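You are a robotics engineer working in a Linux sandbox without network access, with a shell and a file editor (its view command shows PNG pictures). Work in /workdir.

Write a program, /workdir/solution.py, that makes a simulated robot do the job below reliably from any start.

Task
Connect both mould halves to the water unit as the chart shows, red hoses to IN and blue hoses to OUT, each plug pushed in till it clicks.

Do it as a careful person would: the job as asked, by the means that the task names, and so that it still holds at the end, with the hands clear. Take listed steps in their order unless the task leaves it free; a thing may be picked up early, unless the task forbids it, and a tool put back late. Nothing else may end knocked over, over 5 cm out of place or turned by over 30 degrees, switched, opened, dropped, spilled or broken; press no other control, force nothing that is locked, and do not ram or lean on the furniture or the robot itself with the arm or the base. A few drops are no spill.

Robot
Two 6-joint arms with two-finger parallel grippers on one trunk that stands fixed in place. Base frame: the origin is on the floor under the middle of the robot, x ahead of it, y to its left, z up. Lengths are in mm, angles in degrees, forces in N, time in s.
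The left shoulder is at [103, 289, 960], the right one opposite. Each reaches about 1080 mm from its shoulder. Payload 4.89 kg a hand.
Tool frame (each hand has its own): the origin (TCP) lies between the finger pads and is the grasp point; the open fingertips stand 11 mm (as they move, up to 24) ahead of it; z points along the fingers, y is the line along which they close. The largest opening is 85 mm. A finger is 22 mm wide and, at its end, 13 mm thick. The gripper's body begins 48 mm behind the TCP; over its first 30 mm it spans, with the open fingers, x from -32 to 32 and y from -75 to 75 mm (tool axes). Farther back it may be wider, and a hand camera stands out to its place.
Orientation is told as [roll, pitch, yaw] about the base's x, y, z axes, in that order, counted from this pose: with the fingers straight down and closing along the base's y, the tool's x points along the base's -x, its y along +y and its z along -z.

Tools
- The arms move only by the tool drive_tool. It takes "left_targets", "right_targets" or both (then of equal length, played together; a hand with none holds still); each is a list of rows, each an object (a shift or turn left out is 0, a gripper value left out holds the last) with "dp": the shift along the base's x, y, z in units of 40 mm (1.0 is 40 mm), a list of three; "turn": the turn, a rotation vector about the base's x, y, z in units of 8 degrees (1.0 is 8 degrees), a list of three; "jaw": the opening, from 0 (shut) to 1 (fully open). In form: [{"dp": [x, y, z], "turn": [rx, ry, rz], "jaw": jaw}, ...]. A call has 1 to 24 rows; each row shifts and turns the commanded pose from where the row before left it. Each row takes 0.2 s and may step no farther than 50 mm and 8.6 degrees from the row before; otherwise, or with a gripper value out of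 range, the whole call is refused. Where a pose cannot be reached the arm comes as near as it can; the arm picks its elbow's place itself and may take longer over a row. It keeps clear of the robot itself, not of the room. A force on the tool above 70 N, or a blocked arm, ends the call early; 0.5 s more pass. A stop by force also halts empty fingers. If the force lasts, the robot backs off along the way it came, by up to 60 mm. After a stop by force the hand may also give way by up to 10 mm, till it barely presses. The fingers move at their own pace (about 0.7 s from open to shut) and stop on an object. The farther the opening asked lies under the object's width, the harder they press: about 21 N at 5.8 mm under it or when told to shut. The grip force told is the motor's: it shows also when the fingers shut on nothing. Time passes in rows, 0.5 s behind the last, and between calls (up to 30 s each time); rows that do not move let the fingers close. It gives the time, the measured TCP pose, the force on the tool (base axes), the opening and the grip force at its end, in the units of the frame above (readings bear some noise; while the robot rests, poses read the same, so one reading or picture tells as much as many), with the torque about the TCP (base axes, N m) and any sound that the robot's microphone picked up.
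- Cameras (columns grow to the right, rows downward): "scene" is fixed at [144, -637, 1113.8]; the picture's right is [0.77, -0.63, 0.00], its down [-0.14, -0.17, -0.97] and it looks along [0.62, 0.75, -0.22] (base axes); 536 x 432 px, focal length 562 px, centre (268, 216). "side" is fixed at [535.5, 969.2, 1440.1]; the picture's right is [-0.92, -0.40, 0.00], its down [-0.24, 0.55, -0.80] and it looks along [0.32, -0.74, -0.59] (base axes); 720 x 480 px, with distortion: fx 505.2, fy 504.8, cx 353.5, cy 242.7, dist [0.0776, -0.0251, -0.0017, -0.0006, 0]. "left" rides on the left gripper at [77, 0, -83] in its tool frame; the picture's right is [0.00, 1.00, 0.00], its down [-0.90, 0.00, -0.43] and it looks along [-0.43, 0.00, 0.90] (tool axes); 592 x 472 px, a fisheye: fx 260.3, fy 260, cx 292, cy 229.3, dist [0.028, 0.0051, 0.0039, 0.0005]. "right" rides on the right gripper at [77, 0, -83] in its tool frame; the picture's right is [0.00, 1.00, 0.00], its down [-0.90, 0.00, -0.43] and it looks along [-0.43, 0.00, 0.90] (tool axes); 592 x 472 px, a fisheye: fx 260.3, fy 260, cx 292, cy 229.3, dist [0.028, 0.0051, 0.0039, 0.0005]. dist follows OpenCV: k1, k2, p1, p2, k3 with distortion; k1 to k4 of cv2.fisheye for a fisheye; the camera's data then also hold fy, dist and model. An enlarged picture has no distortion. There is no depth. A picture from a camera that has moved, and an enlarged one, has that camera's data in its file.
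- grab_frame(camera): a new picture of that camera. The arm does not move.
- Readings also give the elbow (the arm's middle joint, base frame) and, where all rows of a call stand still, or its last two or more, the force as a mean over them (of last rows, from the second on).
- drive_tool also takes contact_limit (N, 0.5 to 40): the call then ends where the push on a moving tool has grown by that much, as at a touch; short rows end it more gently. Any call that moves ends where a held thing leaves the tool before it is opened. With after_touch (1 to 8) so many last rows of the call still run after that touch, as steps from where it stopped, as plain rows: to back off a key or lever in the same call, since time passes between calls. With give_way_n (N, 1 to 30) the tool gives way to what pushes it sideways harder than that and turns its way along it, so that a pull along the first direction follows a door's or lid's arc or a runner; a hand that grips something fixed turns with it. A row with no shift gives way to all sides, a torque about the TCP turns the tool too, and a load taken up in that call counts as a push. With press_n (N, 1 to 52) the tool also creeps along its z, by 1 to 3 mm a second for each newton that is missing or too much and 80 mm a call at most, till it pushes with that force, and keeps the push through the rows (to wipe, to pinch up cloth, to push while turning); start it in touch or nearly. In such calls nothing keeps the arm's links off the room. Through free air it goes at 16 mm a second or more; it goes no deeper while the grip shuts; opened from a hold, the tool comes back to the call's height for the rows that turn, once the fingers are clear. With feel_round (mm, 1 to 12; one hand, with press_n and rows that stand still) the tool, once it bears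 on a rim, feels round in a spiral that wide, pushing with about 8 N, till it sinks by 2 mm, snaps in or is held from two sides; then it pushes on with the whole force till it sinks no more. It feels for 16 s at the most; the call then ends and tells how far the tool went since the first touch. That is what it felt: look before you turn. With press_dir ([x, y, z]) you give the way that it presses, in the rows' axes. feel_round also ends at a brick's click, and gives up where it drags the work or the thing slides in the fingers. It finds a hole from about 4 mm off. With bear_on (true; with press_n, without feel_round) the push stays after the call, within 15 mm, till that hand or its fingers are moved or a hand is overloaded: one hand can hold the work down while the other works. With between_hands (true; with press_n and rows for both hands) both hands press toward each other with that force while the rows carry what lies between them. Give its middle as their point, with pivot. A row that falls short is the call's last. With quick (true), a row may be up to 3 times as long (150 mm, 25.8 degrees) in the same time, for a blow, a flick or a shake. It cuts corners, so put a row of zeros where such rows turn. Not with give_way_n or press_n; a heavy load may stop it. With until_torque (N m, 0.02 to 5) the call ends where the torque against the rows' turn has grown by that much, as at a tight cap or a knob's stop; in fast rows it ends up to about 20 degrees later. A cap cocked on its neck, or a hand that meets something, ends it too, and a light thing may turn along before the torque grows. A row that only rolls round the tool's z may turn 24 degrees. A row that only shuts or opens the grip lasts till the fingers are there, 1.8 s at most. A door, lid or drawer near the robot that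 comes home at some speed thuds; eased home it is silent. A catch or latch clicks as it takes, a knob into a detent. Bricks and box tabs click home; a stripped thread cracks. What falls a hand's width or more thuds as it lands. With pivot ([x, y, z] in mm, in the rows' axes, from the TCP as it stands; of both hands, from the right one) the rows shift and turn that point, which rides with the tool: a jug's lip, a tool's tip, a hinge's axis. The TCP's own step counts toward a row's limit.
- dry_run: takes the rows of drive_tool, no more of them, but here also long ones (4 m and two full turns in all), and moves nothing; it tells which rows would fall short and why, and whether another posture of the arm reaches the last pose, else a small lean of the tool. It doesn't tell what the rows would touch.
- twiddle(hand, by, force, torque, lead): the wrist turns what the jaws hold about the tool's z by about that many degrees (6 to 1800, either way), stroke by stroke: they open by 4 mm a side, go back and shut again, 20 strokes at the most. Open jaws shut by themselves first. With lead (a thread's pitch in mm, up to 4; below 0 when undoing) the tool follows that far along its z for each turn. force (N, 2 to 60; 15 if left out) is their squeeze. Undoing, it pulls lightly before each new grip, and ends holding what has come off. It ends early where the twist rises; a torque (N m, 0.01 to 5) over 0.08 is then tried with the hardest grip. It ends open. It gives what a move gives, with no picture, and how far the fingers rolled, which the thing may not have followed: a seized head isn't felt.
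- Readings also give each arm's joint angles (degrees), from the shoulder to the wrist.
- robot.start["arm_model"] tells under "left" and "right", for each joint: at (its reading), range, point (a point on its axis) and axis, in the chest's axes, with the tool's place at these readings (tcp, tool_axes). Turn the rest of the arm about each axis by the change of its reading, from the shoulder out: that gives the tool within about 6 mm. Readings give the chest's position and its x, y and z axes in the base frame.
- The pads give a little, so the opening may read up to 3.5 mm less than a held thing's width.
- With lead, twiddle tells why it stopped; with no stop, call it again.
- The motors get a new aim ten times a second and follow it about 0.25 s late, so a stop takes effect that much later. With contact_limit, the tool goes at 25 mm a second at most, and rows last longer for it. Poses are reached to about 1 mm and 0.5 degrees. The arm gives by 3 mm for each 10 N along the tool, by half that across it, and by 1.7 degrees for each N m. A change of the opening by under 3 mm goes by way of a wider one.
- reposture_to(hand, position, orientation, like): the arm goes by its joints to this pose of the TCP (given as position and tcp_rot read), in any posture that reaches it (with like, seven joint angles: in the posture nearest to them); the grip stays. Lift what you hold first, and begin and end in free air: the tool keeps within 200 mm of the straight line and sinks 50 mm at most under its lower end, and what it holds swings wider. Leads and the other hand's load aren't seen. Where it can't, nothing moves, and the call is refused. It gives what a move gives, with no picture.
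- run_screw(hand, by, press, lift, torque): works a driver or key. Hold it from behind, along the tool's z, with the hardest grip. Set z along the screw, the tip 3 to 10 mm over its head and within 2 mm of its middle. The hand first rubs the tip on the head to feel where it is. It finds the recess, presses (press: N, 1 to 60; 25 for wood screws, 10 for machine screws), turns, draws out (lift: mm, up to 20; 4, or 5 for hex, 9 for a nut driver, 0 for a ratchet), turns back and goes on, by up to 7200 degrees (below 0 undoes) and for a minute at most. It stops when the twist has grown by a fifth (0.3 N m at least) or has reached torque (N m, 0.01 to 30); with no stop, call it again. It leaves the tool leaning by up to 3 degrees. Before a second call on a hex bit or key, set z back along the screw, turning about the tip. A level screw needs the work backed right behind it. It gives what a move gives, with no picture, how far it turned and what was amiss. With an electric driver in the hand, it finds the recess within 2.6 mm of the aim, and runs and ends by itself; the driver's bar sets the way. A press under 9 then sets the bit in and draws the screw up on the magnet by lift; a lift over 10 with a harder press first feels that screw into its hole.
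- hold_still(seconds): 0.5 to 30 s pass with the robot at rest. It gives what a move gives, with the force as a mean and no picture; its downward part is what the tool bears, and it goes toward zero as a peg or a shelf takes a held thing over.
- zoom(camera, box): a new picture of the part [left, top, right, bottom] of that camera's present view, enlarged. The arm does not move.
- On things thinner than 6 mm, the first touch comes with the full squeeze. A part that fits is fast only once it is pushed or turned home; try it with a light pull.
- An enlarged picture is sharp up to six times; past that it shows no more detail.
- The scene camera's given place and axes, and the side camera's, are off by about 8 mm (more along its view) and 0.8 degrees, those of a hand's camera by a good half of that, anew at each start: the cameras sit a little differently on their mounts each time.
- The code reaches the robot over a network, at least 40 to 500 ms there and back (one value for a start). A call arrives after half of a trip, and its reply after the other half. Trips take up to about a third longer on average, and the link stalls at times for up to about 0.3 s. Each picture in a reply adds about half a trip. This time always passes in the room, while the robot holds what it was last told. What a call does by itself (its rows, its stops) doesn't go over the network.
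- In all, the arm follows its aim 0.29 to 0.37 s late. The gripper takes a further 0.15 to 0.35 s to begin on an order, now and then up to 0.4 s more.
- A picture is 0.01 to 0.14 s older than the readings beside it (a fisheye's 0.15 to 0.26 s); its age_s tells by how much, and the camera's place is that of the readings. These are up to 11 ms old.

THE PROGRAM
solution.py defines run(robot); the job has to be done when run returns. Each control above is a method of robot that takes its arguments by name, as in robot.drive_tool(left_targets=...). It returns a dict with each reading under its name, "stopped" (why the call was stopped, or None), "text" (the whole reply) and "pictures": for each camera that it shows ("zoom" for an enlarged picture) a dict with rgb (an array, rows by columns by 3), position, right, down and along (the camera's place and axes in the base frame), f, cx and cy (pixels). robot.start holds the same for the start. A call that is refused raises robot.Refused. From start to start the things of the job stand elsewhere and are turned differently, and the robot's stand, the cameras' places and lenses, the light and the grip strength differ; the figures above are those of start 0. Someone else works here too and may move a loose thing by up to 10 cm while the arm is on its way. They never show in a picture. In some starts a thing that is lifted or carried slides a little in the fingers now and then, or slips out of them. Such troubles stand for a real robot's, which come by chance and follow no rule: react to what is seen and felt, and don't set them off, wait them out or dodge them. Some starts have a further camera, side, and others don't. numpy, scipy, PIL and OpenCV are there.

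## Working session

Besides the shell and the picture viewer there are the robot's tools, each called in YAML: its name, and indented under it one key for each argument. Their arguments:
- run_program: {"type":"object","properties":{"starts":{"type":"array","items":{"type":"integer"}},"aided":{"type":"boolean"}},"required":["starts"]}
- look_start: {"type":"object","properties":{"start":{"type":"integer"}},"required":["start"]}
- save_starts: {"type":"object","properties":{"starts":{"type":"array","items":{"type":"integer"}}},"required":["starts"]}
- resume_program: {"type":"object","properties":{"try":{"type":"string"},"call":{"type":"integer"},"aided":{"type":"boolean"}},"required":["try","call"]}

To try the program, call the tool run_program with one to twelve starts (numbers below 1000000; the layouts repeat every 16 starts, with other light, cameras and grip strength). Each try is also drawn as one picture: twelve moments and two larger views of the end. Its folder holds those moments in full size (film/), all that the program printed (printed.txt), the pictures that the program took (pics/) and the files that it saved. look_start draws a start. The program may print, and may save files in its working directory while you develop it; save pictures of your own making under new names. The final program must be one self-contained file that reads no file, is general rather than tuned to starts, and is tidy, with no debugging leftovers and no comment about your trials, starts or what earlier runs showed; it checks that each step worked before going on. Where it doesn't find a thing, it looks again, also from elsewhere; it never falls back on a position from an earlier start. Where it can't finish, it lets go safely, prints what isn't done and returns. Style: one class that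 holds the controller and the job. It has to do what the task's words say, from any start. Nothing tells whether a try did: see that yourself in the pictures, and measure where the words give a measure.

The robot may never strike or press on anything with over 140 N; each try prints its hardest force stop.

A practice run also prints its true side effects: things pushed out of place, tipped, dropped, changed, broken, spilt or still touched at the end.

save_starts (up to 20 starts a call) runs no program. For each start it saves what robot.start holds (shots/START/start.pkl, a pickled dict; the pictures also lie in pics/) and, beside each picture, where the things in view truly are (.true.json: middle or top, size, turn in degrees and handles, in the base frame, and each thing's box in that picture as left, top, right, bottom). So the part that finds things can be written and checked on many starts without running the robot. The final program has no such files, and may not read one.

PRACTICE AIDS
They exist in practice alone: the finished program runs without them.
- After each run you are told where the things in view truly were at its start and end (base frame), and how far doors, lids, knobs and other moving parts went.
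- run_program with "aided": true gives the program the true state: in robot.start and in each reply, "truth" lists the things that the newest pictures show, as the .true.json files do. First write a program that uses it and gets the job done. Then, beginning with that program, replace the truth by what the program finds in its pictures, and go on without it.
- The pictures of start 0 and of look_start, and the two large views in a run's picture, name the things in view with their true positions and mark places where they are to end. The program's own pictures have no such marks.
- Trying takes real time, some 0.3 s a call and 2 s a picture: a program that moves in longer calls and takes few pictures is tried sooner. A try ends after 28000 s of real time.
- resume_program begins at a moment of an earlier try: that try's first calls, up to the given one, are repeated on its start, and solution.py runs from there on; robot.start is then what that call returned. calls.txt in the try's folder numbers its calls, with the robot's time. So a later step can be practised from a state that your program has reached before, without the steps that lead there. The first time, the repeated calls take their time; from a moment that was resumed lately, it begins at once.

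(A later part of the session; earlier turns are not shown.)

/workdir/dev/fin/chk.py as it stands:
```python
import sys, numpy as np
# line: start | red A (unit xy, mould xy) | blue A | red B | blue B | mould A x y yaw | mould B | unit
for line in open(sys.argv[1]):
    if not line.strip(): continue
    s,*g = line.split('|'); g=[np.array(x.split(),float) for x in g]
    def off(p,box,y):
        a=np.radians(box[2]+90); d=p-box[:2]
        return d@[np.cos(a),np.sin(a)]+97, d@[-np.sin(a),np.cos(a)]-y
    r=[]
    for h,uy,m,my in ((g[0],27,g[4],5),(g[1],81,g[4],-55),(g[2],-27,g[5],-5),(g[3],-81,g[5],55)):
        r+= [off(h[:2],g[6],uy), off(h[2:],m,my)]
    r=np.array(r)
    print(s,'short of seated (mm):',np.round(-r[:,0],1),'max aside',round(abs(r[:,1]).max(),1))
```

run_program:
  starts: [204,210,214,215,316,322]
  aided: true

```text
start 204: the program ran to its end; ended at 588 s after 189 calls; force stops 0; side effects: none; picture: runs/030_start204/film.png
truly, at the start (base frame, mm): red hose middle [625.0, 286.0, 745.0]; red hose plug middle [683.0, 88.0, 749.0], turned -142.0 degrees; red hose plug middle [682.0, 484.0, 749.0], turned -38.0 degrees; blue hose middle [764.0, 377.0, 745.0]; blue hose plug middle [810.0, 205.0, 749.0], turned -144.0 degrees; blue hose plug middle [819.0, 547.0, 749.0], turned -40.0 degrees; red hose middle [695.0, -107.0, 745.0]; red hose plug middle [799.0, 70.0, 749.0], turned -53.0 degrees; red hose plug middle [700.0, -313.0, 749.0], turned -156.0 degrees; blue hose middle [769.0, -161.0, 745.0]; blue hose plug middle [810.0, 12.0, 749.0], turned -35.0 degrees; blue hose plug middle [827.0, -329.0, 749.0], turned -139.0 degrees
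truly, at the end (base frame, mm): red hose middle [748.0, 216.0, 761.0]; red hose plug middle [858.0, 115.0, 772.0], turned -91.0 degrees; red hose plug middle [853.0, 325.0, 772.0], turned -85.0 degrees; blue hose middle [757.0, 213.0, 764.0]; blue hose plug middle [859.0, 169.0, 772.0], turned -89.0 degrees; blue hose plug middle [858.0, 266.0, 772.0], turned -87.0 degrees; red hose middle [755.0, -42.0, 761.0]; red hose plug middle [857.0, 61.0, 772.0], turned -91.0 degrees; red hose plug middle [867.0, -153.0, 772.0], turned -97.0 degrees; blue hose middle [764.0, -41.0, 766.0]; blue hose plug middle [856.0, 8.0, 772.0], turned -93.0 degrees; blue hose plug middle [875.0, -94.0, 772.0], turned -96.0 degrees; mould half middle [951.0, 328.0, 780.0], turned -85.0 degrees; mould half middle [964.0, -161.0, 780.0], turned -98.0 degrees; water unit middle [955.0, 86.0, 805.0], turned -91.0 degrees; hose chart middle [1170.0, 408.0, 873.0], turned -94.0 degrees
Trying again, as the hand met something or lost the plug
All eight plugs are clicked in.
t=587 pics=50 tries=9

start 210: the program ran to its end; ended at 657 s after 234 calls; force stops 0; side effects: none; picture: runs/030_start210/film.png
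truly, at the start (base frame, mm): red hose middle [682.0, 312.0, 745.0]; red hose plug middle [711.0, 108.0, 749.0], turned -150.0 degrees; red hose plug middle [765.0, 500.0, 749.0], turned -46.0 degrees; blue hose middle [767.0, 320.0, 745.0]; blue hose plug middle [798.0, 145.0, 749.0], turned -148.0 degrees; blue hose plug middle [835.0, 485.0, 749.0], turned -44.0 degrees; red hose middle [699.0, -168.0, 745.0]; red hose plug middle [752.0, 31.0, 749.0], turned -37.0 degrees; red hose plug middle [759.0, -365.0, 749.0], turned -141.0 degrees; blue hose middle [781.0, -170.0, 745.0]; blue hose plug middle [824.0, 3.0, 749.0], turned -36.0 degrees; blue hose plug middle [837.0, -339.0, 749.0], turned -140.0 degrees
truly, at the end (base frame, mm): red hose middle [724.0, 212.0, 762.0]; red hose plug middle [851.0, 117.0, 772.0], turned -90.0 degrees; red hose plug middle [811.0, 323.0, 772.0], turned -90.0 degrees; blue hose middle [730.0, 206.0, 768.0]; blue hose plug middle [851.0, 170.0, 772.0], turned -87.0 degrees; blue hose plug middle [811.0, 263.0, 772.0], turned -91.0 degrees; red hose middle [727.0, -41.0, 758.0]; red hose plug middle [851.0, 63.0, 772.0], turned -89.0 degrees; red hose plug middle [813.0, -154.0, 772.0], turned -89.0 degrees; blue hose middle [730.0, -37.0, 767.0]; blue hose plug middle [851.0, 9.0, 772.0], turned -92.0 degrees; blue hose plug middle [812.0, -94.0, 772.0], turned -88.0 degrees; mould half middle [910.0, -148.0, 780.0], turned -90.0 degrees; mould half middle [908.0, 318.0, 780.0], turned -90.0 degrees; water unit middle [948.0, 90.0, 805.0], turned -90.0 degrees; hose chart middle [1150.0, 437.0, 873.0], turned -87.0 degrees
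shift; Trying again, as there is no room for the fingers
shift; Trying again, as the hand met something or lost the plug
shift; Trying again, as the hand met something or lost the plug
All eight plugs are clicked in.
t=656 pics=66 tries=12

start 214: the program ran to its end; ended at 477 s after 158 calls; force stops 0; side effects: none; picture: runs/030_start214/film.png
truly, at the start (base frame, mm): red hose middle [661.0, 362.0, 745.0]; red hose plug middle [708.0, 162.0, 749.0], turned -145.0 degrees; red hose plug middle [728.0, 557.0, 749.0], turned -41.0 degrees; blue hose middle [765.0, 407.0, 745.0]; blue hose plug middle [827.0, 240.0, 749.0], turned -138.0 degrees; blue hose plug middle [802.0, 581.0, 749.0], turned -34.0 degrees; red hose middle [714.0, -57.0, 745.0]; red hose plug middle [777.0, 139.0, 749.0], turned -40.0 degrees; red hose plug middle [765.0, -256.0, 749.0], turned -144.0 degrees; blue hose middle [779.0, -96.0, 745.0]; blue hose plug middle [815.0, 78.0, 749.0], turned -33.0 degrees; blue hose plug middle [844.0, -262.0, 749.0], turned -137.0 degrees
truly, at the end (base frame, mm): red hose middle [747.0, 321.0, 761.0]; red hose plug middle [861.0, 218.0, 772.0], turned -90.0 degrees; red hose plug middle [847.0, 436.0, 772.0], turned -85.0 degrees; blue hose middle [755.0, 318.0, 766.0]; blue hose plug middle [860.0, 272.0, 772.0], turned -88.0 degrees; blue hose plug middle [853.0, 376.0, 772.0], turned -86.0 degrees; red hose middle [749.0, 63.0, 760.0]; red hose plug middle [861.0, 164.0, 772.0], turned -89.0 degrees; red hose plug middle [852.0, -49.0, 772.0], turned -96.0 degrees; blue hose middle [757.0, 66.0, 765.0]; blue hose plug middle [861.0, 111.0, 772.0], turned -92.0 degrees; blue hose plug middle [858.0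, 11.0, 772.0], turned -94.0 degrees; mould half middle [944.0, 440.0, 780.0], turned -85.0 degrees; mould half middle [949.0, -53.0, 780.0], turned -96.0 degrees; water unit middle [958.0, 192.0, 805.0], turned -89.0 degrees; hose chart middle [1162.0, 511.0, 873.0], turned -91.0 degrees
All eight plugs are clicked in.
t=476 pics=39 tries=8

start 215: the program ran to its end; ended at 582 s after 227 calls; force stops 0; side effects: none; picture: runs/030_start215/film.png
truly, at the start (base frame, mm): red hose middle [653.0, 303.0, 745.0]; red hose plug middle [712.0, 106.0, 749.0], turned -141.0 degrees; red hose plug middle [709.0, 502.0, 749.0], turned -37.0 degrees; blue hose middle [804.0, 392.0, 745.0]; blue hose plug middle [815.0, 214.0, 749.0], turned -155.0 degrees; blue hose plug middle [890.0, 547.0, 749.0], turned -51.0 degrees; red hose middle [643.0, -8.0, 747.0]; red hose plug middle [692.0, 192.0, 750.0], turned -37.0 degrees; red hose plug middle [710.0, -203.0, 749.0], turned -140.0 degrees; blue hose middle [767.0, -115.0, 745.0]; blue hose plug middle [817.0, 56.0, 749.0], turned -38.0 degrees; blue hose plug middle [818.0, -285.0, 749.0], turned -142.0 degrees; mould half middle [927.0, 377.0, 780.0], turned -83.0 degrees
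truly, at the end (base frame, mm): red hose middle [732.0, 260.0, 760.0]; red hose plug middle [851.0, 166.0, 772.0], turned -90.0 degrees; red hose plug middle [830.0, 371.0, 771.0], turned -84.0 degrees; blue hose middle [742.0, 256.0, 767.0]; blue hose plug middle [851.0, 220.0, 772.0], turned -88.0 degrees; blue hose plug middle [837.0, 311.0, 772.0], turned -85.0 degrees; red hose middle [759.0, 0.0, 759.0]; red hose plug middle [851.0, 112.0, 772.0], turned -90.0 degrees; red hose plug middle [878.0, -106.0, 772.0], turned -91.0 degrees; blue hose middle [764.0, 1.0, 764.0]; blue hose plug middle [851.0, 59.0, 772.0], turned -91.0 degrees; blue hose plug middle [879.0, -46.0, 772.0], turned -90.0 degrees; mould half middle [927.0, 377.0, 780.0], turned -83.0 degrees; mould half middle [975.0, -103.0, 780.0], turned -91.0 degrees; water unit middle [948.0, 140.0, 805.0], turned -90.0 degrees; hose chart middle [1171.0, 398.0, 873.0], turned -88.0 degrees
shift; cross True; Trying again, as the hand met something or lost the plug
cross True; Trying again, as the hand met something or lost the plug
All eight plugs are clicked in.
t=582 pics=63 tries=11

start 316: the program ran to its end; ended at 578 s after 186 calls; force stops 0; side effects: none; picture: runs/030_start316/film.png
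truly, at the start (base frame, mm): red hose middle [625.0, 286.0, 745.0]; red hose plug middle [683.0, 88.0, 749.0], turned -142.0 degrees; red hose plug middle [682.0, 484.0, 749.0], turned -38.0 degrees; blue hose middle [764.0, 378.0, 745.0]; blue hose plug middle [810.0, 205.0, 749.0], turned -143.0 degrees; blue hose plug middle [819.0, 547.0, 749.0], turned -40.0 degrees; red hose middle [695.0, -107.0, 745.0]; red hose plug middle [799.0, 71.0, 749.0], turned -52.0 degrees; red hose plug middle [701.0, -313.0, 749.0], turned -156.0 degrees; blue hose middle [769.0, -160.0, 745.0]; blue hose plug middle [810.0, 13.0, 749.0], turned -35.0 degrees; blue hose plug middle [827.0, -329.0, 749.0], turned -139.0 degrees
truly, at the end (base frame, mm): red hose middle [748.0, 216.0, 760.0]; red hose plug middle [858.0, 116.0, 772.0], turned -91.0 degrees; red hose plug middle [853.0, 325.0, 772.0], turned -85.0 degrees; blue hose middle [757.0, 214.0, 764.0]; blue hose plug middle [859.0, 169.0, 772.0], turned -89.0 degrees; blue hose plug middle [858.0, 266.0, 772.0], turned -86.0 degrees; red hose middle [755.0, -41.0, 761.0]; red hose plug middle [857.0, 62.0, 772.0], turned -91.0 degrees; red hose plug middle [867.0, -152.0, 772.0], turned -98.0 degrees; blue hose middle [764.0, -41.0, 766.0]; blue hose plug middle [856.0, 8.0, 772.0], turned -93.0 degrees; blue hose plug middle [875.0, -93.0, 772.0], turned -96.0 degrees; mould half middle [950.0, 329.0, 780.0], turned -85.0 degrees; mould half middle [964.0, -161.0, 780.0], turned -98.0 degrees; water unit middle [955.0, 87.0, 805.0], turned -91.0 degrees; hose chart middle [1169.0, 408.0, 873.0], turned -94.0 degrees
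All eight plugs are clicked in.
t=576 pics=51 tries=8

start 322: the program ran to its end; ended at 561 s after 194 calls; force stops 0; side effects: none; picture: runs/030_start322/film.png
truly, at the start (base frame, mm): red hose middle [682.0, 312.0, 745.0]; red hose plug middle [711.0, 108.0, 749.0], turned -150.0 degrees; red hose plug middle [765.0, 500.0, 749.0], turned -46.0 degrees; blue hose middle [767.0, 320.0, 745.0]; blue hose plug middle [798.0, 145.0, 749.0], turned -148.0 degrees; blue hose plug middle [835.0, 484.0, 749.0], turned -44.0 degrees; red hose middle [699.0, -168.0, 745.0]; red hose plug middle [752.0, 31.0, 749.0], turned -37.0 degrees; red hose plug middle [759.0, -365.0, 749.0], turned -141.0 degrees; blue hose middle [781.0, -170.0, 745.0]; blue hose plug middle [824.0, 3.0, 749.0], turned -36.0 degrees; blue hose plug middle [837.0, -339.0, 749.0], turned -140.0 degrees; mould half middle [910.0, -149.0, 780.0], turned -90.0 degrees
truly, at the end (base frame, mm): red hose middle [724.0, 212.0, 760.0]; red hose plug middle [851.0, 117.0, 772.0], turned -90.0 degrees; red hose plug middle [811.0, 322.0, 772.0], turned -89.0 degrees; blue hose middle [730.0, 206.0, 768.0]; blue hose plug middle [851.0, 170.0, 772.0], turned -88.0 degrees; blue hose plug middle [811.0, 263.0, 772.0], turned -91.0 degrees; red hose middle [727.0, -44.0, 763.0]; red hose plug middle [851.0, 63.0, 772.0], turned -90.0 degrees; red hose plug middle [813.0, -154.0, 772.0], turned -89.0 degrees; blue hose middle [732.0, -29.0, 764.0]; blue hose plug middle [851.0, 9.0, 772.0], turned -92.0 degrees; blue hose plug middle [813.0, -95.0, 772.0], turned -88.0 degrees; mould half middle [908.0, 318.0, 780.0], turned -90.0 degrees; mould half middle [910.0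, -149.0, 780.0], turned -90.0 degrees; water unit middle [948.0, 90.0, 805.0], turned -90.0 degrees; hose chart middle [1150.0, 437.0, 873.0], turned -87.0 degrees
shift; shift; All eight plugs are clicked in.
t=560 pics=50 tries=10
```

```bash
cd /workdir && cp dev/main.py solution.py && md5sum solution.py; for s in 204 210 215; do echo == $s; grep -B3 -A2 SETBACK runs/030_start$s/log.txt | cut -c1-260; done; cd dev; python3 depth.py 030 | tail -3
```

```text
22b766f8e2444315f9832a68d0b711fb  solution.py
== 204
 237.7    drv l 2  [733.7, 423.2, 767.0] [0.2, -25.1, 58.6] F [-0.5, 0.2, 2.9] w 17.6 39.7 
 237.7  connect OUT A
 246.6    drv l 11 15 [785.0, 305.3, 821.1] [0.2, -24.8, 19.1] F [0.4, 0.6, -0.4] w 0.1 32.3 stopped in row 8 (left hand): the held thing left the tool; the commanded pose is now the 
 246.6  SETBACK Setback('the hand met something or lost the plug')
 248.7    drv l 2  [785.0, 305.6, 821.3] [0.2, -24.9, 19.1] F [-0.5, -0.1, 0.4] w 27.9 0.1 
 254.2    drv l 3 10 [767.1, 301.0, 925.2] [0.2, -24.9, 19.1] F [-0.4, -0.2, 0.2] w 27.9 0.0 
== 210
 305.4    drv r 4 15 [745.7, 22.1, 810.0] [0.0, -25.1, 87.4] F [0.2, -1.4, -0.3] w 38.5 0.1 
 305.4  hover v028 q 0.72 d [-1.4, -2.2, 1.0, 0.9, 0.6] at [752.0, 32.7, 751.1, 52.9, 0.6] err [1.4, 1.0, 2.1, -0.1, 0.6] tilt 90
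 305.4  regrasp v028 way C at [748.4, 27.9] yaw 53 lean [-25.0, 0.0] open 28 room 29.5 merit 5.0 False
 305.4  SETBACK Setback('there is no room for the fingers')
 312.9    drv r 4 10 [745.5, 2.0, 929.4] [-0.1, -25.1, 87.4] F [0.2, 1.0, -0.4] w 38.5 0.1 
 324.3 follow 34 {} .XX..XX.
--
 345.6    drv r 8 4 [683.2, -103.4, 764.5] [0.3, -0.1, 67.4] F [-0.4, -0.2, 0.4] w 17.2 0.1 stopped in row 8 (right hand): the force on the tool changed by as much as was asked; the 
 347.9    drv r 2  [684.2, -105.1, 763.9] [0.3, -0.1, 67.4] F [1.0, -0.5, 2.5] w 6.7 22.0 
 349.0    drv r 5 15 [683.8, -105.0, 763.7] [0.4, -0.1, 67.5] F [-1.0, -0.5, 0.1] w 6.4 19.9 stopped in row 1 (right hand): the force on the tool changed by as much as was asked; the 
 349.0  SETBACK Setback('the hand met something or lost the plug')
 351.1    drv r 2  [684.1, -105.1, 764.0] [0.2, -0.2, 67.3] F [1.1, 0.4, 0.8] w 28.0 0.0 
 358.6    drv r 4 10 [681.4, -113.2, 924.6] [0.2, -0.2, 67.3] F [-0.2, 0.0, 0.2] w 28.0 0.0 
--
 392.1    drv r 8 4 [700.8, -44.2, 763.5] [0.4, 0.0, 66.1] F [-0.1, 0.1, 0.7] w 12.3 0.0 stopped in row 8 (right hand): the force on the tool changed by as much as was asked; the 
 393.8    drv r 2  [700.5, -44.6, 763.7] [0.4, 0.1, 66.1] F [-0.2, 0.5, -0.4] w 7.4 23.4 
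 396.8    drv r 5 15 [683.0, -45.2, 787.2] [-0.5, 0.2, 73.6] F [7.3, -2.2, 0.0] w 6.9 22.5 stopped in row 3 (right hand): the force on the tool changed by as much as was asked; the 
 396.8  SETBACK Setback('the hand met something or lost the plug')
 399.5    drv r 2  [686.8, -45.6, 786.7] [-1.1, 0.3, 73.8] F [4.3, -0.7, 0.0] w 28.6 0.2 
 406.0    drv r 4 10 [680.4, -50.2, 927.4] [0.2, 0.1, 72.9] F [-0.5, -0.6, 0.5] w 27.6 0.1 
== 215
 295.1    drv l 2  [686.3, 185.1, 767.6] [0.0, -19.4, 51.1] F [-0.1, 0.3, -1.3] w 18.1 34.1 
 295.1  connect SUPPLY B
 297.6    drv l 11 15 [687.5, 185.0, 803.1] [0.0, -19.4, 51.1] F [0.1, 0.3, 0.2] w 0.2 27.4 stopped in row 2 (left hand): the held thing left the tool; the commanded pose is now the 
 297.6  SETBACK Setback('the hand met something or lost the plug')
 299.3    drv l 2  [687.6, 184.9, 803.2] [0.0, -19.4, 51.1] F [-0.2, -0.6, 0.6] w 28.2 0.1 
 305.2    drv l 4 10 [679.7, 172.6, 924.4] [0.0, -19.4, 51.1] F [-0.9, 0.4, -0.3] w 28.2 0.0 
--
 505.2    drv l 2  [690.3, 471.8, 767.8] [-0.1, -24.8, 66.4] F [-0.7, 0.1, 0.1] w 17.4 33.6 
 505.2  connect IN A
 508.3    drv l 12 15 [689.3, 472.7, 821.1] [-0.1, -24.7, 66.0] F [0.0, 0.4, 0.4] w 0.1 27.8 stopped in row 3 (left hand): the held thing left the tool; the commanded pose is now the 
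 508.3  SETBACK Setback('the hand met something or lost the plug')
 510.0    drv l 2  [689.4, 472.8, 821.1] [-0.1, -24.7, 66.1] F [-0.8, 1.8, -0.7] w 28.1 0.0 
 515.3    drv l 3 10 [679.3, 455.4, 925.1] [-0.1, -24.7, 66.1] F [0.3, -0.4, 0.1] w 28.1 0.1 
6 [16.   15.93 16.   16.   15.76 15.7  15.68 16.  ] [ 0  0  5 19  0]
```

run_program:
  starts: [404,405,406,407,408,409,410,411,413,415,419,423]
  aided: false

```text
start 404: the program ran to its end; ended at 641 s after 238 calls; force stops 0; side effects: none; picture: runs/031_start404/film.png
truly, at the start (base frame, mm): red hose middle [642.0, 356.0, 745.0]; red hose plug middle [653.0, 150.0, 749.0], turned -155.0 degrees; red hose plug middle [743.0, 536.0, 749.0], turned -51.0 degrees; blue hose middle [805.0, 387.0, 745.0]; blue hose plug middle [829.0, 209.0, 749.0], turned -150.0 degrees; blue hose plug middle [875.0, 547.0, 749.0], turned -46.0 degrees; red hose middle [667.0, -93.0, 745.0]; red hose plug middle [737.0, 100.0, 749.0], turned -42.0 degrees; red hose plug middle [709.0, -295.0, 749.0], turned -146.0 degrees; blue hose middle [795.0, -100.0, 745.0]; blue hose plug middle [825.0, 75.0, 749.0], turned -31.0 degrees; blue hose plug middle [865.0, -264.0, 749.0], turned -135.0 degrees
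truly, at the end (base frame, mm): red hose middle [731.0, 252.0, 760.0]; red hose plug middle [872.0, 165.0, 772.0], turned -90.0 degrees; red hose plug middle [800.0, 370.0, 772.0], turned -84.0 degrees; blue hose middle [741.0, 251.0, 768.0]; blue hose plug middle [872.0, 219.0, 772.0], turned -88.0 degrees; blue hose plug middle [806.0, 310.0, 772.0], turned -85.0 degrees; red hose middle [762.0, 7.0, 761.0]; red hose plug middle [872.0, 111.0, 772.0], turned -90.0 degrees; red hose plug middle [866.0, -100.0, 772.0], turned -91.0 degrees; blue hose middle [767.0, 11.0, 765.0]; blue hose plug middle [872.0, 58.0, 772.0], turned -92.0 degrees; blue hose plug middle [867.0, -41.0, 772.0], turned -90.0 degrees; mould half middle [897.0, 375.0, 780.0], turned -84.0 degrees; mould half middle [963.0, -97.0, 780.0], turned -91.0 degrees; water unit middle [969.0, 138.0, 805.0], turned -90.0 degrees; hose chart middle [1136.0, 509.0, 873.0], turned -90.0 degrees
Trying again, as the hand met something or lost the plug
Trying again, as the hand met something or lost the plug
Trying again, as the hand met something or lost the plug
All eight plugs are clicked in.

start 405: the program ran to its end; ended at 733 s after 264 calls; force stops 0; side effects: none; picture: runs/031_start405/film.png
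truly, at the start (base frame, mm): red hose middle [651.0, 293.0, 745.0]; red hose plug middle [693.0, 91.0, 749.0], turned -146.0 degrees; red hose plug middle [721.0, 486.0, 749.0], turned -42.0 degrees; blue hose middle [767.0, 341.0, 745.0]; blue hose plug middle [814.0, 169.0, 749.0], turned -143.0 degrees; blue hose plug middle [821.0, 511.0, 749.0], turned -39.0 degrees; red hose middle [727.0, -145.0, 745.0]; red hose plug middle [783.0, 53.0, 749.0], turned -38.0 degrees; red hose plug middle [783.0, -343.0, 749.0], turned -142.0 degrees; blue hose middle [768.0, -145.0, 745.0]; blue hose plug middle [818.0, 26.0, 749.0], turned -38.0 degrees; blue hose plug middle [818.0, -316.0, 749.0], turned -142.0 degrees
truly, at the end (base frame, mm): red hose middle [733.0, 215.0, 762.0]; red hose plug middle [851.0, 116.0, 772.0], turned -90.0 degrees; red hose plug middle [830.0, 325.0, 772.0], turned -88.0 degrees; blue hose middle [740.0, 211.0, 768.0]; blue hose plug middle [851.0, 170.0, 772.0], turned -88.0 degrees; blue hose plug middle [832.0, 265.0, 772.0], turned -89.0 degrees; red hose middle [716.0, -36.0, 765.0]; red hose plug middle [851.0, 62.0, 772.0], turned -89.0 degrees; red hose plug middle [795.0, -141.0, 772.0], turned -91.0 degrees; blue hose middle [725.0, -17.0, 766.0]; blue hose plug middle [851.0, 10.0, 772.0], turned -93.0 degrees; blue hose plug middle [796.0, -82.0, 772.0], turned -90.0 degrees; mould half middle [892.0, -138.0, 780.0], turned -91.0 degrees; mould half middle [927.0, 323.0, 780.0], turned -88.0 degrees; water unit middle [948.0, 90.0, 805.0], turned -90.0 degrees; hose chart middle [1175.0, 344.0, 873.0], turned -89.0 degrees
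Trying again, as the hand met something or lost the plug
Trying again, as there is no room for the fingers
All eight plugs are clicked in.

start 406: the program ran to its end; ended at 606 s after 191 calls; force stops 0; side effects: none; picture: runs/031_start406/film.png
truly, at the start (base frame, mm): red hose middle [662.0, 362.0, 745.0]; red hose plug middle [708.0, 161.0, 749.0], turned -145.0 degrees; red hose plug middle [728.0, 557.0, 749.0], turned -41.0 degrees; blue hose middle [765.0, 407.0, 745.0]; blue hose plug middle [827.0, 240.0, 749.0], turned -138.0 degrees; blue hose plug middle [803.0, 581.0, 749.0], turned -34.0 degrees; red hose middle [714.0, -57.0, 745.0]; red hose plug middle [777.0, 139.0, 749.0], turned -40.0 degrees; red hose plug middle [765.0, -257.0, 749.0], turned -144.0 degrees; blue hose middle [779.0, -96.0, 745.0]; blue hose plug middle [815.0, 78.0, 749.0], turned -33.0 degrees; blue hose plug middle [843.0, -263.0, 749.0], turned -137.0 degrees
truly, at the end (base frame, mm): red hose middle [747.0, 320.0, 759.0]; red hose plug middle [861.0, 218.0, 772.0], turned -90.0 degrees; red hose plug middle [847.0, 435.0, 771.0], turned -85.0 degrees; blue hose middle [755.0, 318.0, 765.0]; blue hose plug middle [860.0, 271.0, 772.0], turned -88.0 degrees; blue hose plug middle [853.0, 376.0, 772.0], turned -86.0 degrees; red hose middle [750.0, 54.0, 761.0]; red hose plug middle [861.0, 164.0, 772.0], turned -89.0 degrees; red hose plug middle [852.0, -49.0, 772.0], turned -95.0 degrees; blue hose middle [758.0, 70.0, 764.0]; blue hose plug middle [861.0, 111.0, 772.0], turned -91.0 degrees; blue hose plug middle [858.0, 10.0, 772.0], turned -94.0 degrees; mould half middle [944.0, 440.0, 780.0], turned -85.0 degrees; mould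 half middle [949.0, -54.0, 780.0], turned -96.0 degrees; water unit middle [958.0, 192.0, 805.0], turned -89.0 degrees; hose chart middle [1162.0, 510.0, 873.0], turned -91.0 degrees
Trying again, as there is no room for the fingers
All eight plugs are clicked in.

start 407: the program ran to its end; ended at 594 s after 222 calls; force stops 0; side effects: none; picture: runs/031_start407/film.png
truly, at the start (base frame, mm): red hose middle [653.0, 304.0, 745.0]; red hose plug middle [712.0, 107.0, 749.0], turned -141.0 degrees; red hose plug middle [708.0, 502.0, 749.0], turned -37.0 degrees; blue hose middle [804.0, 392.0, 745.0]; blue hose plug middle [815.0, 214.0, 749.0], turned -155.0 degrees; blue hose plug middle [890.0, 548.0, 749.0], turned -51.0 degrees; red hose middle [643.0, -7.0, 747.0]; red hose plug middle [692.0, 192.0, 750.0], turned -37.0 degrees; red hose plug middle [710.0, -203.0, 749.0], turned -140.0 degrees; blue hose middle [767.0, -114.0, 745.0]; blue hose plug middle [817.0, 57.0, 749.0], turned -38.0 degrees; blue hose plug middle [818.0, -285.0, 749.0], turned -142.0 degrees
truly, at the end (base frame, mm): red hose middle [732.0, 260.0, 761.0]; red hose plug middle [851.0, 167.0, 772.0], turned -90.0 degrees; red hose plug middle [829.0, 371.0, 772.0], turned -84.0 degrees; blue hose middle [742.0, 257.0, 767.0]; blue hose plug middle [851.0, 220.0, 772.0], turned -88.0 degrees; blue hose plug middle [836.0, 312.0, 772.0], turned -85.0 degrees; red hose middle [758.0, 0.0, 760.0]; red hose plug middle [851.0, 113.0, 772.0], turned -90.0 degrees; red hose plug middle [878.0, -105.0, 772.0], turned -91.0 degrees; blue hose middle [764.0, 2.0, 765.0]; blue hose plug middle [851.0, 60.0, 772.0], turned -92.0 degrees; blue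 hose plug middle [879.0, -46.0, 772.0], turned -90.0 degrees; mould half middle [927.0, 377.0, 780.0], turned -83.0 degrees; mould half middle [975.0, -102.0, 780.0], turned -91.0 degrees; water unit middle [948.0, 140.0, 805.0], turned -90.0 degrees; hose chart middle [1170.0, 398.0, 873.0], turned -88.0 degrees
All eight plugs are clicked in.

start 408: the program ran to its end; ended at 642 s after 219 calls; force stops 0; side effects: none; picture: runs/031_start408/film.png
truly, at the start (base frame, mm): red hose middle [727.0, 375.0, 745.0]; red hose plug middle [784.0, 177.0, 749.0], turned -142.0 degrees; red hose plug middle [784.0, 573.0, 749.0], turned -38.0 degrees; blue hose middle [768.0, 375.0, 745.0]; blue hose plug middle [818.0, 204.0, 749.0], turned -142.0 degrees; blue hose plug middle [818.0, 546.0, 749.0], turned -38.0 degrees; red hose middle [644.0, 18.0, 745.0]; red hose plug middle [691.0, 219.0, 749.0], turned -35.0 degrees; red hose plug middle [711.0, -176.0, 749.0], turned -139.0 degrees; blue hose middle [754.0, -130.0, 745.0]; blue hose plug middle [816.0, 36.0, 749.0], turned -42.0 degrees; blue hose plug middle [791.0, -305.0, 749.0], turned -146.0 degrees; mould half middle [927.0, 383.0, 780.0], turned -81.0 degrees
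truly, at the end (base frame, mm): red hose middle [733.0, 259.0, 756.0]; red hose plug middle [851.0, 166.0, 772.0], turned -90.0 degrees; red hose plug middle [830.0, 372.0, 772.0], turned -81.0 degrees; blue hose middle [743.0, 256.0, 768.0]; blue hose plug middle [851.0, 220.0, 772.0], turned -87.0 degrees; blue hose plug middle [840.0, 313.0, 772.0], turned -82.0 degrees; red hose middle [757.0, 9.0, 759.0]; red hose plug middle [851.0, 112.0, 772.0], turned -90.0 degrees; red hose plug middle [878.0, -97.0, 772.0], turned -98.0 degrees; blue hose middle [768.0, 8.0, 765.0]; blue hose plug middle [851.0, 59.0, 772.0], turned -91.0 degrees; blue hose plug middle [887.0, -38.0, 772.0], turned -97.0 degrees; mould half middle [927.0, 383.0, 780.0], turned -81.0 degrees; mould half middle [975.0, -106.0, 780.0], turned -99.0 degrees; water unit middle [948.0, 140.0, 805.0], turned -90.0 degrees; hose chart middle [1159.0, 426.0, 873.0], turned -90.0 degrees
Trying again, as the hand met something or lost the plug
All eight plugs are clicked in.

start 409: the program ran to its end; ended at 565 s after 197 calls; force stops 0; side effects: none; picture: runs/031_start409/film.png
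truly, at the start (base frame, mm): red hose middle [664.0, 376.0, 745.0]; red hose plug middle [744.0, 186.0, 749.0], turned -135.0 degrees; red hose plug middle [697.0, 580.0, 749.0], turned -31.0 degrees; blue hose middle [764.0, 367.0, 745.0]; blue hose plug middle [810.0, 195.0, 749.0], turned -143.0 degrees; blue hose plug middle [818.0, 536.0, 749.0], turned -39.0 degrees; red hose middle [671.0, -98.0, 745.0]; red hose plug middle [720.0, 102.0, 749.0], turned -36.0 degrees; red hose plug middle [736.0, -294.0, 749.0], turned -140.0 degrees; blue hose middle [772.0, -123.0, 745.0]; blue hose plug middle [807.0, 52.0, 749.0], turned -33.0 degrees; blue hose plug middle [837.0, -289.0, 749.0], turned -137.0 degrees
truly, at the end (base frame, mm): red hose middle [742.0, 277.0, 761.0]; red hose plug middle [851.0, 167.0, 772.0], turned -90.0 degrees; red hose plug middle [844.0, 386.0, 772.0], turned -92.0 degrees; blue hose middle [745.0, 272.0, 768.0]; blue hose plug middle [851.0, 220.0, 772.0], turned -88.0 degrees; blue hose plug middle [841.0, 327.0, 772.0], turned -93.0 degrees; red hose middle [752.0, 7.0, 759.0]; red hose plug middle [851.0, 113.0, 772.0], turned -90.0 degrees; red hose plug middle [866.0, -108.0, 772.0], turned -101.0 degrees; blue hose middle [763.0, 6.0, 765.0]; blue hose plug middle [851.0, 60.0, 772.0], turned -92.0 degrees; blue hose plug middle [877.0, -49.0, 772.0], turned -100.0 degrees; mould half middle [941.0, 377.0, 780.0], turned -92.0 degrees; mould half middle [962.0, -122.0, 780.0], turned -101.0 degrees; water unit middle [948.0, 140.0, 805.0], turned -90.0 degrees
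Trying again, as there is no room for the fingers
All eight plugs are clicked in.

start 410: the program ran to its end; ended at 583 s after 186 calls; force stops 0; side effects: none; picture: runs/031_start410/film.png
truly, at the start (base frame, mm): red hose middle [639.0, 442.0, 745.0]; red hose plug middle [652.0, 237.0, 749.0], turned -154.0 degrees; red hose plug middle [736.0, 624.0, 749.0], turned -50.0 degrees; blue hose middle [831.0, 506.0, 745.0]; blue hose plug middle [826.0, 328.0, 749.0], turned -160.0 degrees; blue hose plug middle [932.0, 653.0, 749.0], turned -56.0 degrees; red hose middle [690.0, 59.0, 745.0]; red hose plug middle [766.0, 251.0, 749.0], turned -43.0 degrees; red hose plug middle [728.0, -144.0, 749.0], turned -147.0 degrees; blue hose middle [782.0, -9.0, 745.0]; blue hose plug middle [817.0, 165.0, 749.0], turned -33.0 degrees; blue hose plug middle [847.0, -175.0, 749.0], turned -137.0 degrees
truly, at the end (base frame, mm): red hose middle [745.0, 372.0, 761.0]; red hose plug middle [851.0, 267.0, 772.0], turned -90.0 degrees; red hose plug middle [853.0, 485.0, 772.0], turned -85.0 degrees; blue hose middle [753.0, 370.0, 767.0]; blue hose plug middle [851.0, 320.0, 772.0], turned -88.0 degrees; blue hose plug middle [858.0, 426.0, 772.0], turned -86.0 degrees; red hose middle [740.0, 114.0, 761.0]; red hose plug middle [851.0, 213.0, 772.0], turned -90.0 degrees; red hose plug middle [848.0, 10.0, 772.0], turned -93.0 degrees; blue hose middle [749.0, 117.0, 767.0]; blue hose plug middle [851.0, 159.0, 772.0], turned -92.0 degrees; blue hose plug middle [852.0, 70.0, 772.0], turned -93.0 degrees; mould half middle [945.0, 8.0, 780.0], turned -94.0 degrees; mould half middle [950.0, 489.0, 780.0], turned -85.0 degrees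; water unit middle [948.0, 240.0, 805.0], turned -90.0 degrees
Trying again, as there is no room for the fingers
All eight plugs are clicked in.

start 411: the program ran to its end; ended at 585 s after 185 calls; force stops 0; side effects: none; picture: runs/031_start411/film.png
truly, at the start (base frame, mm): red hose middle [682.0, 396.0, 745.0]; red hose plug middle [729.0, 196.0, 749.0], turned -145.0 degrees; red hose plug middle [749.0, 591.0, 749.0], turned -41.0 degrees; blue hose middle [813.0, 424.0, 745.0]; blue hose plug middle [822.0, 247.0, 749.0], turned -155.0 degrees; blue hose plug middle [901.0, 579.0, 749.0], turned -51.0 degrees; red hose middle [662.0, -86.0, 745.0]; red hose plug middle [723.0, 111.0, 749.0], turned -39.0 degrees; red hose plug middle [715.0, -285.0, 749.0], turned -143.0 degrees; blue hose middle [791.0, -119.0, 745.0]; blue hose plug middle [798.0, 59.0, 749.0], turned -24.0 degrees; blue hose plug middle [881.0, -272.0, 749.0], turned -128.0 degrees
truly, at the end (base frame, mm): red hose middle [745.0, 274.0, 760.0]; red hose plug middle [851.0, 167.0, 772.0], turned -90.0 degrees; red hose plug middle [853.0, 382.0, 772.0], turned -88.0 degrees; blue hose middle [751.0, 271.0, 768.0]; blue hose plug middle [851.0, 220.0, 772.0], turned -88.0 degrees; blue hose plug middle [855.0, 323.0, 772.0], turned -89.0 degrees; red hose middle [745.0, 11.0, 760.0]; red hose plug middle [851.0, 113.0, 772.0], turned -90.0 degrees; red hose plug middle [855.0, -95.0, 772.0], turned -92.0 degrees; blue hose middle [753.0, 13.0, 764.0]; blue hose plug middle [851.0, 60.0, 772.0], turned -92.0 degrees; blue hose plug middle [859.0, -35.0, 772.0], turned -91.0 degrees; mould half middle [950.0, 380.0, 780.0], turned -88.0 degrees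; mould half middle [953.0, -95.0, 780.0], turned -93.0 degrees; water unit middle [948.0, 140.0, 805.0], turned -90.0 degrees; hose chart middle [1165.0, 451.0, 873.0], turned -89.0 degrees
Trying again, as there is no room for the fingers
All eight plugs are clicked in.

start 413: the program ran to its end; ended at 698 s after 248 calls; force stops 0; side effects: none; picture: runs/031_start413/film.png
truly, at the start (base frame, mm): red hose middle [616.0, 337.0, 745.0]; red hose plug middle [647.0, 133.0, 749.0], turned -149.0 degrees; red hose plug middle [698.0, 526.0, 749.0], turned -46.0 degrees; blue hose middle [760.0, 387.0, 745.0]; blue hose plug middle [801.0, 214.0, 749.0], turned -145.0 degrees; blue hose plug middle [819.0, 555.0, 749.0], turned -41.0 degrees; red hose middle [845.0, -208.0, 745.0]; red hose plug middle [839.0, -2.0, 749.0], turned -21.0 degrees; red hose plug middle [957.0, -381.0, 749.0], turned -125.0 degrees; blue hose middle [717.0, -62.0, 745.0]; blue hose plug middle [714.0, 116.0, 749.0], turned -21.0 degrees; blue hose plug middle [816.0, -211.0, 749.0], turned -125.0 degrees; mould half middle [932.0, 382.0, 780.0], turned -81.0 degrees
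truly, at the end (base frame, mm): red hose middle [741.0, 257.0, 761.0]; red hose plug middle [864.0, 167.0, 772.0], turned -90.0 degrees; red hose plug middle [835.0, 372.0, 772.0], turned -81.0 degrees; blue hose middle [753.0, 255.0, 763.0]; blue hose plug middle [865.0, 220.0, 772.0], turned -88.0 degrees; blue hose plug middle [844.0, 313.0, 772.0], turned -82.0 degrees; red hose middle [775.0, 14.0, 759.0]; red hose plug middle [864.0, 113.0, 772.0], turned -91.0 degrees; red hose plug middle [899.0, -92.0, 772.0], turned -98.0 degrees; blue hose middle [784.0, 7.0, 765.0]; blue hose plug middle [863.0, 59.0, 772.0], turned -92.0 degrees; blue hose plug middle [906.0, -33.0, 772.0], turned -95.0 degrees; mould half middle [932.0, 382.0, 780.0], turned -81.0 degrees; mould half middle [995.0, -100.0, 780.0], turned -98.0 degrees; water unit middle [961.0, 139.0, 805.0], turned -91.0 degrees; hose chart middle [1170.0, 464.0, 873.0], turned -93.0 degrees
Trying again, as the hand met something or lost the plug
Trying again, as there is no room for the fingers
All eight plugs are clicked in.

start 415: the program ran to its end; ended at 569 s after 215 calls; force stops 0; side effects: none; picture: runs/031_start415/film.png
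truly, at the start (base frame, mm): red hose middle [621.0, 202.0, 746.0]; red hose plug middle [643.0, -4.0, 750.0], turned -153.0 degrees; red hose plug middle [707.0, 389.0, 749.0], turned -47.0 degrees; blue hose middle [763.0, 327.0, 745.0]; blue hose plug middle [806.0, 154.0, 749.0], turned -144.0 degrees; blue hose plug middle [820.0, 496.0, 749.0], turned -40.0 degrees; red hose middle [635.0, -40.0, 745.0]; red hose plug middle [711.0, 151.0, 749.0], turned -44.0 degrees; red hose plug middle [671.0, -243.0, 749.0], turned -148.0 degrees; blue hose middle [765.0, -96.0, 745.0]; blue hose plug middle [817.0, 75.0, 749.0], turned -38.0 degrees; blue hose plug middle [814.0, -267.0, 749.0], turned -142.0 degrees
truly, at the end (base frame, mm): red hose middle [731.0, 218.0, 758.0]; red hose plug middle [853.0, 122.0, 772.0], turned -88.0 degrees; red hose plug middle [822.0, 333.0, 772.0], turned -86.0 degrees; blue hose middle [737.0, 214.0, 767.0]; blue hose plug middle [850.0, 175.0, 772.0], turned -86.0 degrees; blue hose plug middle [826.0, 274.0, 772.0], turned -87.0 degrees; red hose middle [751.0, -46.0, 760.0]; red hose plug middle [855.0, 68.0, 772.0], turned -88.0 degrees; red hose plug middle [857.0, -153.0, 771.0], turned -87.0 degrees; blue hose middle [754.0, -42.0, 766.0]; blue hose plug middle [857.0, 14.0, 772.0], turned -89.0 degrees; blue hose plug middle [855.0, -94.0, 772.0], turned -87.0 degrees; mould half middle [919.0, 336.0, 780.0], turned -86.0 degrees; mould half middle [954.0, -145.0, 780.0], turned -88.0 degrees; water unit middle [951.0, 99.0, 805.0], turned -88.0 degrees; hose chart middle [1169.0, 441.0, 873.0], turned -87.0 degrees
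All eight plugs are clicked in.

start 419: the program ran to its end; ended at 675 s after 255 calls; force stops 0; side effects: none; picture: runs/031_start419/film.png
truly, at the start (base frame, mm): red hose middle [702.0, 408.0, 745.0]; red hose plug middle [745.0, 207.0, 749.0], turned -146.0 degrees; red hose plug middle [773.0, 602.0, 749.0], turned -42.0 degrees; blue hose middle [790.0, 429.0, 745.0]; blue hose plug middle [820.0, 253.0, 749.0], turned -149.0 degrees; blue hose plug middle [861.0, 593.0, 749.0], turned -45.0 degrees; red hose middle [658.0, -110.0, 745.0]; red hose plug middle [683.0, 94.0, 749.0], turned -29.0 degrees; red hose plug middle [745.0, -297.0, 749.0], turned -133.0 degrees; blue hose middle [762.0, -131.0, 745.0]; blue hose plug middle [801.0, 43.0, 749.0], turned -34.0 degrees; blue hose plug middle [824.0, -298.0, 749.0], turned -138.0 degrees
truly, at the end (base frame, mm): red hose middle [750.0, 280.0, 761.0]; red hose plug middle [851.0, 167.0, 772.0], turned -90.0 degrees; red hose plug middle [860.0, 393.0, 772.0], turned -88.0 degrees; blue hose middle [755.0, 278.0, 766.0]; blue hose plug middle [851.0, 220.0, 772.0], turned -88.0 degrees; blue hose plug middle [861.0, 334.0, 772.0], turned -90.0 degrees; red hose middle [768.0, 5.0, 760.0]; red hose plug middle [851.0, 113.0, 772.0], turned -90.0 degrees; red hose plug middle [892.0, -75.0, 772.0], turned -116.0 degrees; blue hose middle [788.0, 24.0, 765.0]; blue hose plug middle [851.0, 60.0, 772.0], turned -92.0 degrees; blue hose plug middle [919.0, -22.0, 772.0], turned -114.0 degrees; mould half middle [957.0, 391.0, 780.0], turned -89.0 degrees; mould half middle [980.0, -115.0, 780.0], turned -118.0 degrees; water unit middle [948.0, 140.0, 805.0],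 turned -90.0 degrees; hose chart middle [1174.0, 431.0, 873.0], turned -92.0 degrees
Trying again, as the hand met something or lost the plug
Trying again, as the hand met something or lost the plug
All eight plugs are clicked in.

start 423: the program ran to its end; ended at 625 s after 214 calls; force stops 0; side effects: none; picture: runs/031_start423/film.png
truly, at the start (base frame, mm): red hose middle [653.0, 303.0, 745.0]; red hose plug middle [712.0, 106.0, 749.0], turned -141.0 degrees; red hose plug middle [709.0, 502.0, 749.0], turned -37.0 degrees; blue hose middle [804.0, 392.0, 745.0]; blue hose plug middle [815.0, 214.0, 749.0], turned -155.0 degrees; blue hose plug middle [890.0, 547.0, 749.0], turned -51.0 degrees; red hose middle [643.0, -8.0, 747.0]; red hose plug middle [692.0, 192.0, 750.0], turned -37.0 degrees; red hose plug middle [710.0, -203.0, 749.0], turned -140.0 degrees; blue hose middle [767.0, -115.0, 745.0]; blue hose plug middle [817.0, 56.0, 749.0], turned -38.0 degrees; blue hose plug middle [818.0, -285.0, 749.0], turned -142.0 degrees
truly, at the end (base frame, mm): red hose middle [732.0, 260.0, 761.0]; red hose plug middle [851.0, 167.0, 772.0], turned -90.0 degrees; red hose plug middle [830.0, 371.0, 772.0], turned -83.0 degrees; blue hose middle [742.0, 256.0, 765.0]; blue hose plug middle [851.0, 220.0, 772.0], turned -88.0 degrees; blue hose plug middle [837.0, 311.0, 772.0], turned -84.0 degrees; red hose middle [759.0, 0.0, 759.0]; red hose plug middle [851.0, 113.0, 772.0], turned -90.0 degrees; red hose plug middle [878.0, -106.0, 772.0], turned -91.0 degrees; blue hose middle [764.0, 2.0, 765.0]; blue hose plug middle [851.0, 59.0, 772.0], turned -91.0 degrees; blue hose plug middle [879.0, -46.0, 772.0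], turned -90.0 degrees; mould half middle [927.0, 377.0, 780.0], turned -83.0 degrees; mould half middle [975.0, -103.0, 780.0], turned -91.0 degrees; water unit middle [948.0, 140.0, 805.0], turned -90.0 degrees; hose chart middle [1171.0, 398.0, 873.0], turned -88.0 degrees
Trying again, as the plug does not sit well in the fingers
All eight plugs are clicked in.
```

```bash
cd /workdir/dev/fin && cat > 031.txt <<'EOF'
404|872 165 800 370|872 219 806 310|872 111 866 -100|872 58 867 -41|897 375 -84|963 -97 -91|969 138 -90
405|851 116 830 325|851 170 832 265|851 62 795 -141|851 10 796 -82|927 323 -88|892 -138 -91|948 90 -90
406|861 218 847 435|860 271 853 376|861 164 852 -49|861 111 858 10|944 440 -85|949 -54 -96|958 192 -89
407|851 167 829 371|851 220 836 312|851 113 878 -105|851 60 879 -46|927 377 -83|975 -102 -91|948 140 -90
408|851 166 830 372|851 220 840 313|851 112 878 -97|851 59 887 -38|927 383 -81|975 -106 -99|948 140 -90
409|851 167 844 386|851 220 841 327|851 113 866 -108|851 60 877 -49|941 377 -92|962 -122 -101|948 140 -90
410|851 267 853 485|851 320 858 426|851 213 848 10|851 159 852 70|950 489 -85|945 8 -94|948 240 -90
411|851 167 853 382|851 220 855 323|851 113 855 -95|851 60 859 -35|950 380 -88|953 -95 -93|948 140 -90
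413|864 167 835 372|865 220 844 313|864 113 899 -92|863 59 906 -33|932 382 -81|995 -100 -98|961 139 -91
415|853 122 822 333|850 175 826 274|855 68 857 -153|857 14 855 -94|919 336 -86|954 -145 -88|951 99 -88
419|851 167 860 393|851 220 861 334|851 113 892 -75|851 60 919 -22|957 391 -89|980 -115 -118|948 140 -90
423|851 167 830 371|851 220 837 311|851 113 878 -106|851 59 879 -46|927 377 -83|975 -103 -91|948 140 -90
EOF
python3 chk.py 031.txt; cd /workdir
md5sum solution.py runs/031_start404/solution.py runs/028_start200/solution.py runs/029_start212/solution.py
cat runs/0{28,29,31}_*/printed.txt | sort | uniq -c; grep -l "Trying again" runs/0{28,29,31}_*/printed.txt | wc -l
```

```text
404 short of seated (mm): [-0.  -0.  -0.   0.3 -0.  -0.1 -0.  -0. ] max aside 1.0
405 short of seated (mm): [-0.  -0.1 -0.  -0.  -0.  -0.1 -0.  -0. ] max aside 1.0
406 short of seated (mm): [-0.5  0.1 -0.4 -0.8  0.5 -0.   1.4  0.2] max aside 1.7
407 short of seated (mm): [-0.   1.  -0.   1.2 -0.  -0.1 -0.  -0. ] max aside 1.6
408 short of seated (mm): [-0.   0.5 -0.  -0.1 -0.   0.2 -0.   0.6] max aside 1.6
409 short of seated (mm): [-0.   0.3 -0.   1.2 -0.  -0.1 -0.   0.4] max aside 1.5
410 short of seated (mm): [-0.  -0.  -0.   0.1 -0.  -0.1 -0.   0.1] max aside 1.0
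411 short of seated (mm): [-0.  -0.1 -0.  -0.1 -0.   0.9 -0.   0. ] max aside 1.4
413 short of seated (mm): [ 0.5  0.4  0.4  0.7 -0.5 -0.8 -0.4  0.5] max aside 1.7
415 short of seated (mm): [ 0.1 -0.   1.3  0.1  0.   0.2 -0.1  0.2] max aside 1.5
419 short of seated (mm): [-0.  -0.  -0.  -0.  -0.  -0.5 -0.   0.5] max aside 1.5
423 short of seated (mm): [-0.   0.  -0.   0.4 -0.  -0.1 -0.  -0. ] max aside 1.0
22b766f8e2444315f9832a68d0b711fb  solution.py
22b766f8e2444315f9832a68d0b711fb  runs/031_start404/solution.py
22b766f8e2444315f9832a68d0b711fb  runs/028_start200/solution.py
22b766f8e2444315f9832a68d0b711fb  runs/029_start212/solution.py
     36 All eight plugs are clicked in.
      1 Trying again, as the hand fell short
     14 Trying again, as the hand met something or lost the plug
      1 Trying again, as the plug does not sit well in the fingers
      9 Trying again, as there is no room for the fingers
18
```

View /workdir/runs/031_start419/film.png

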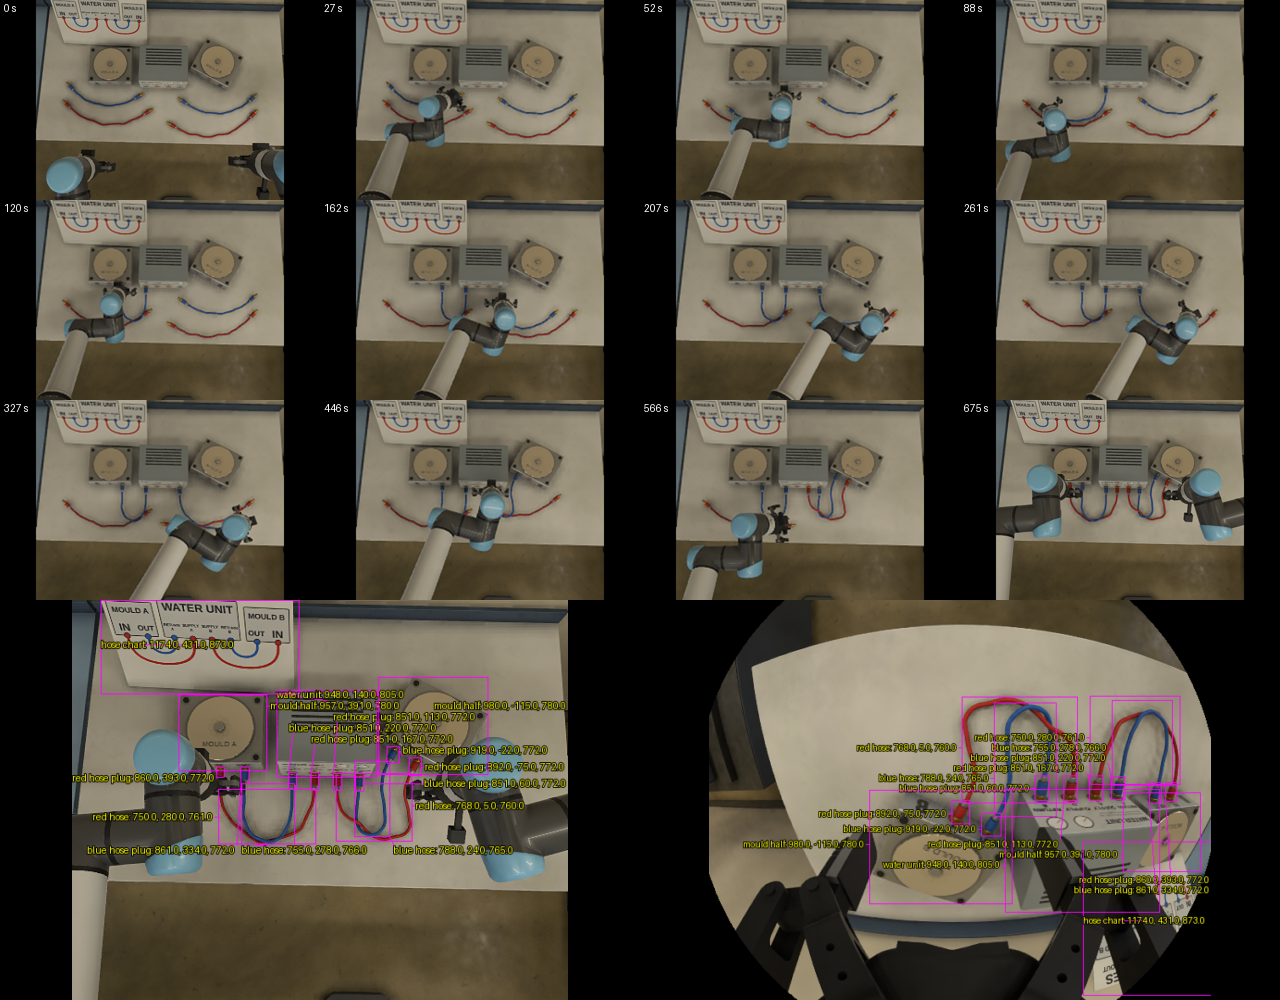

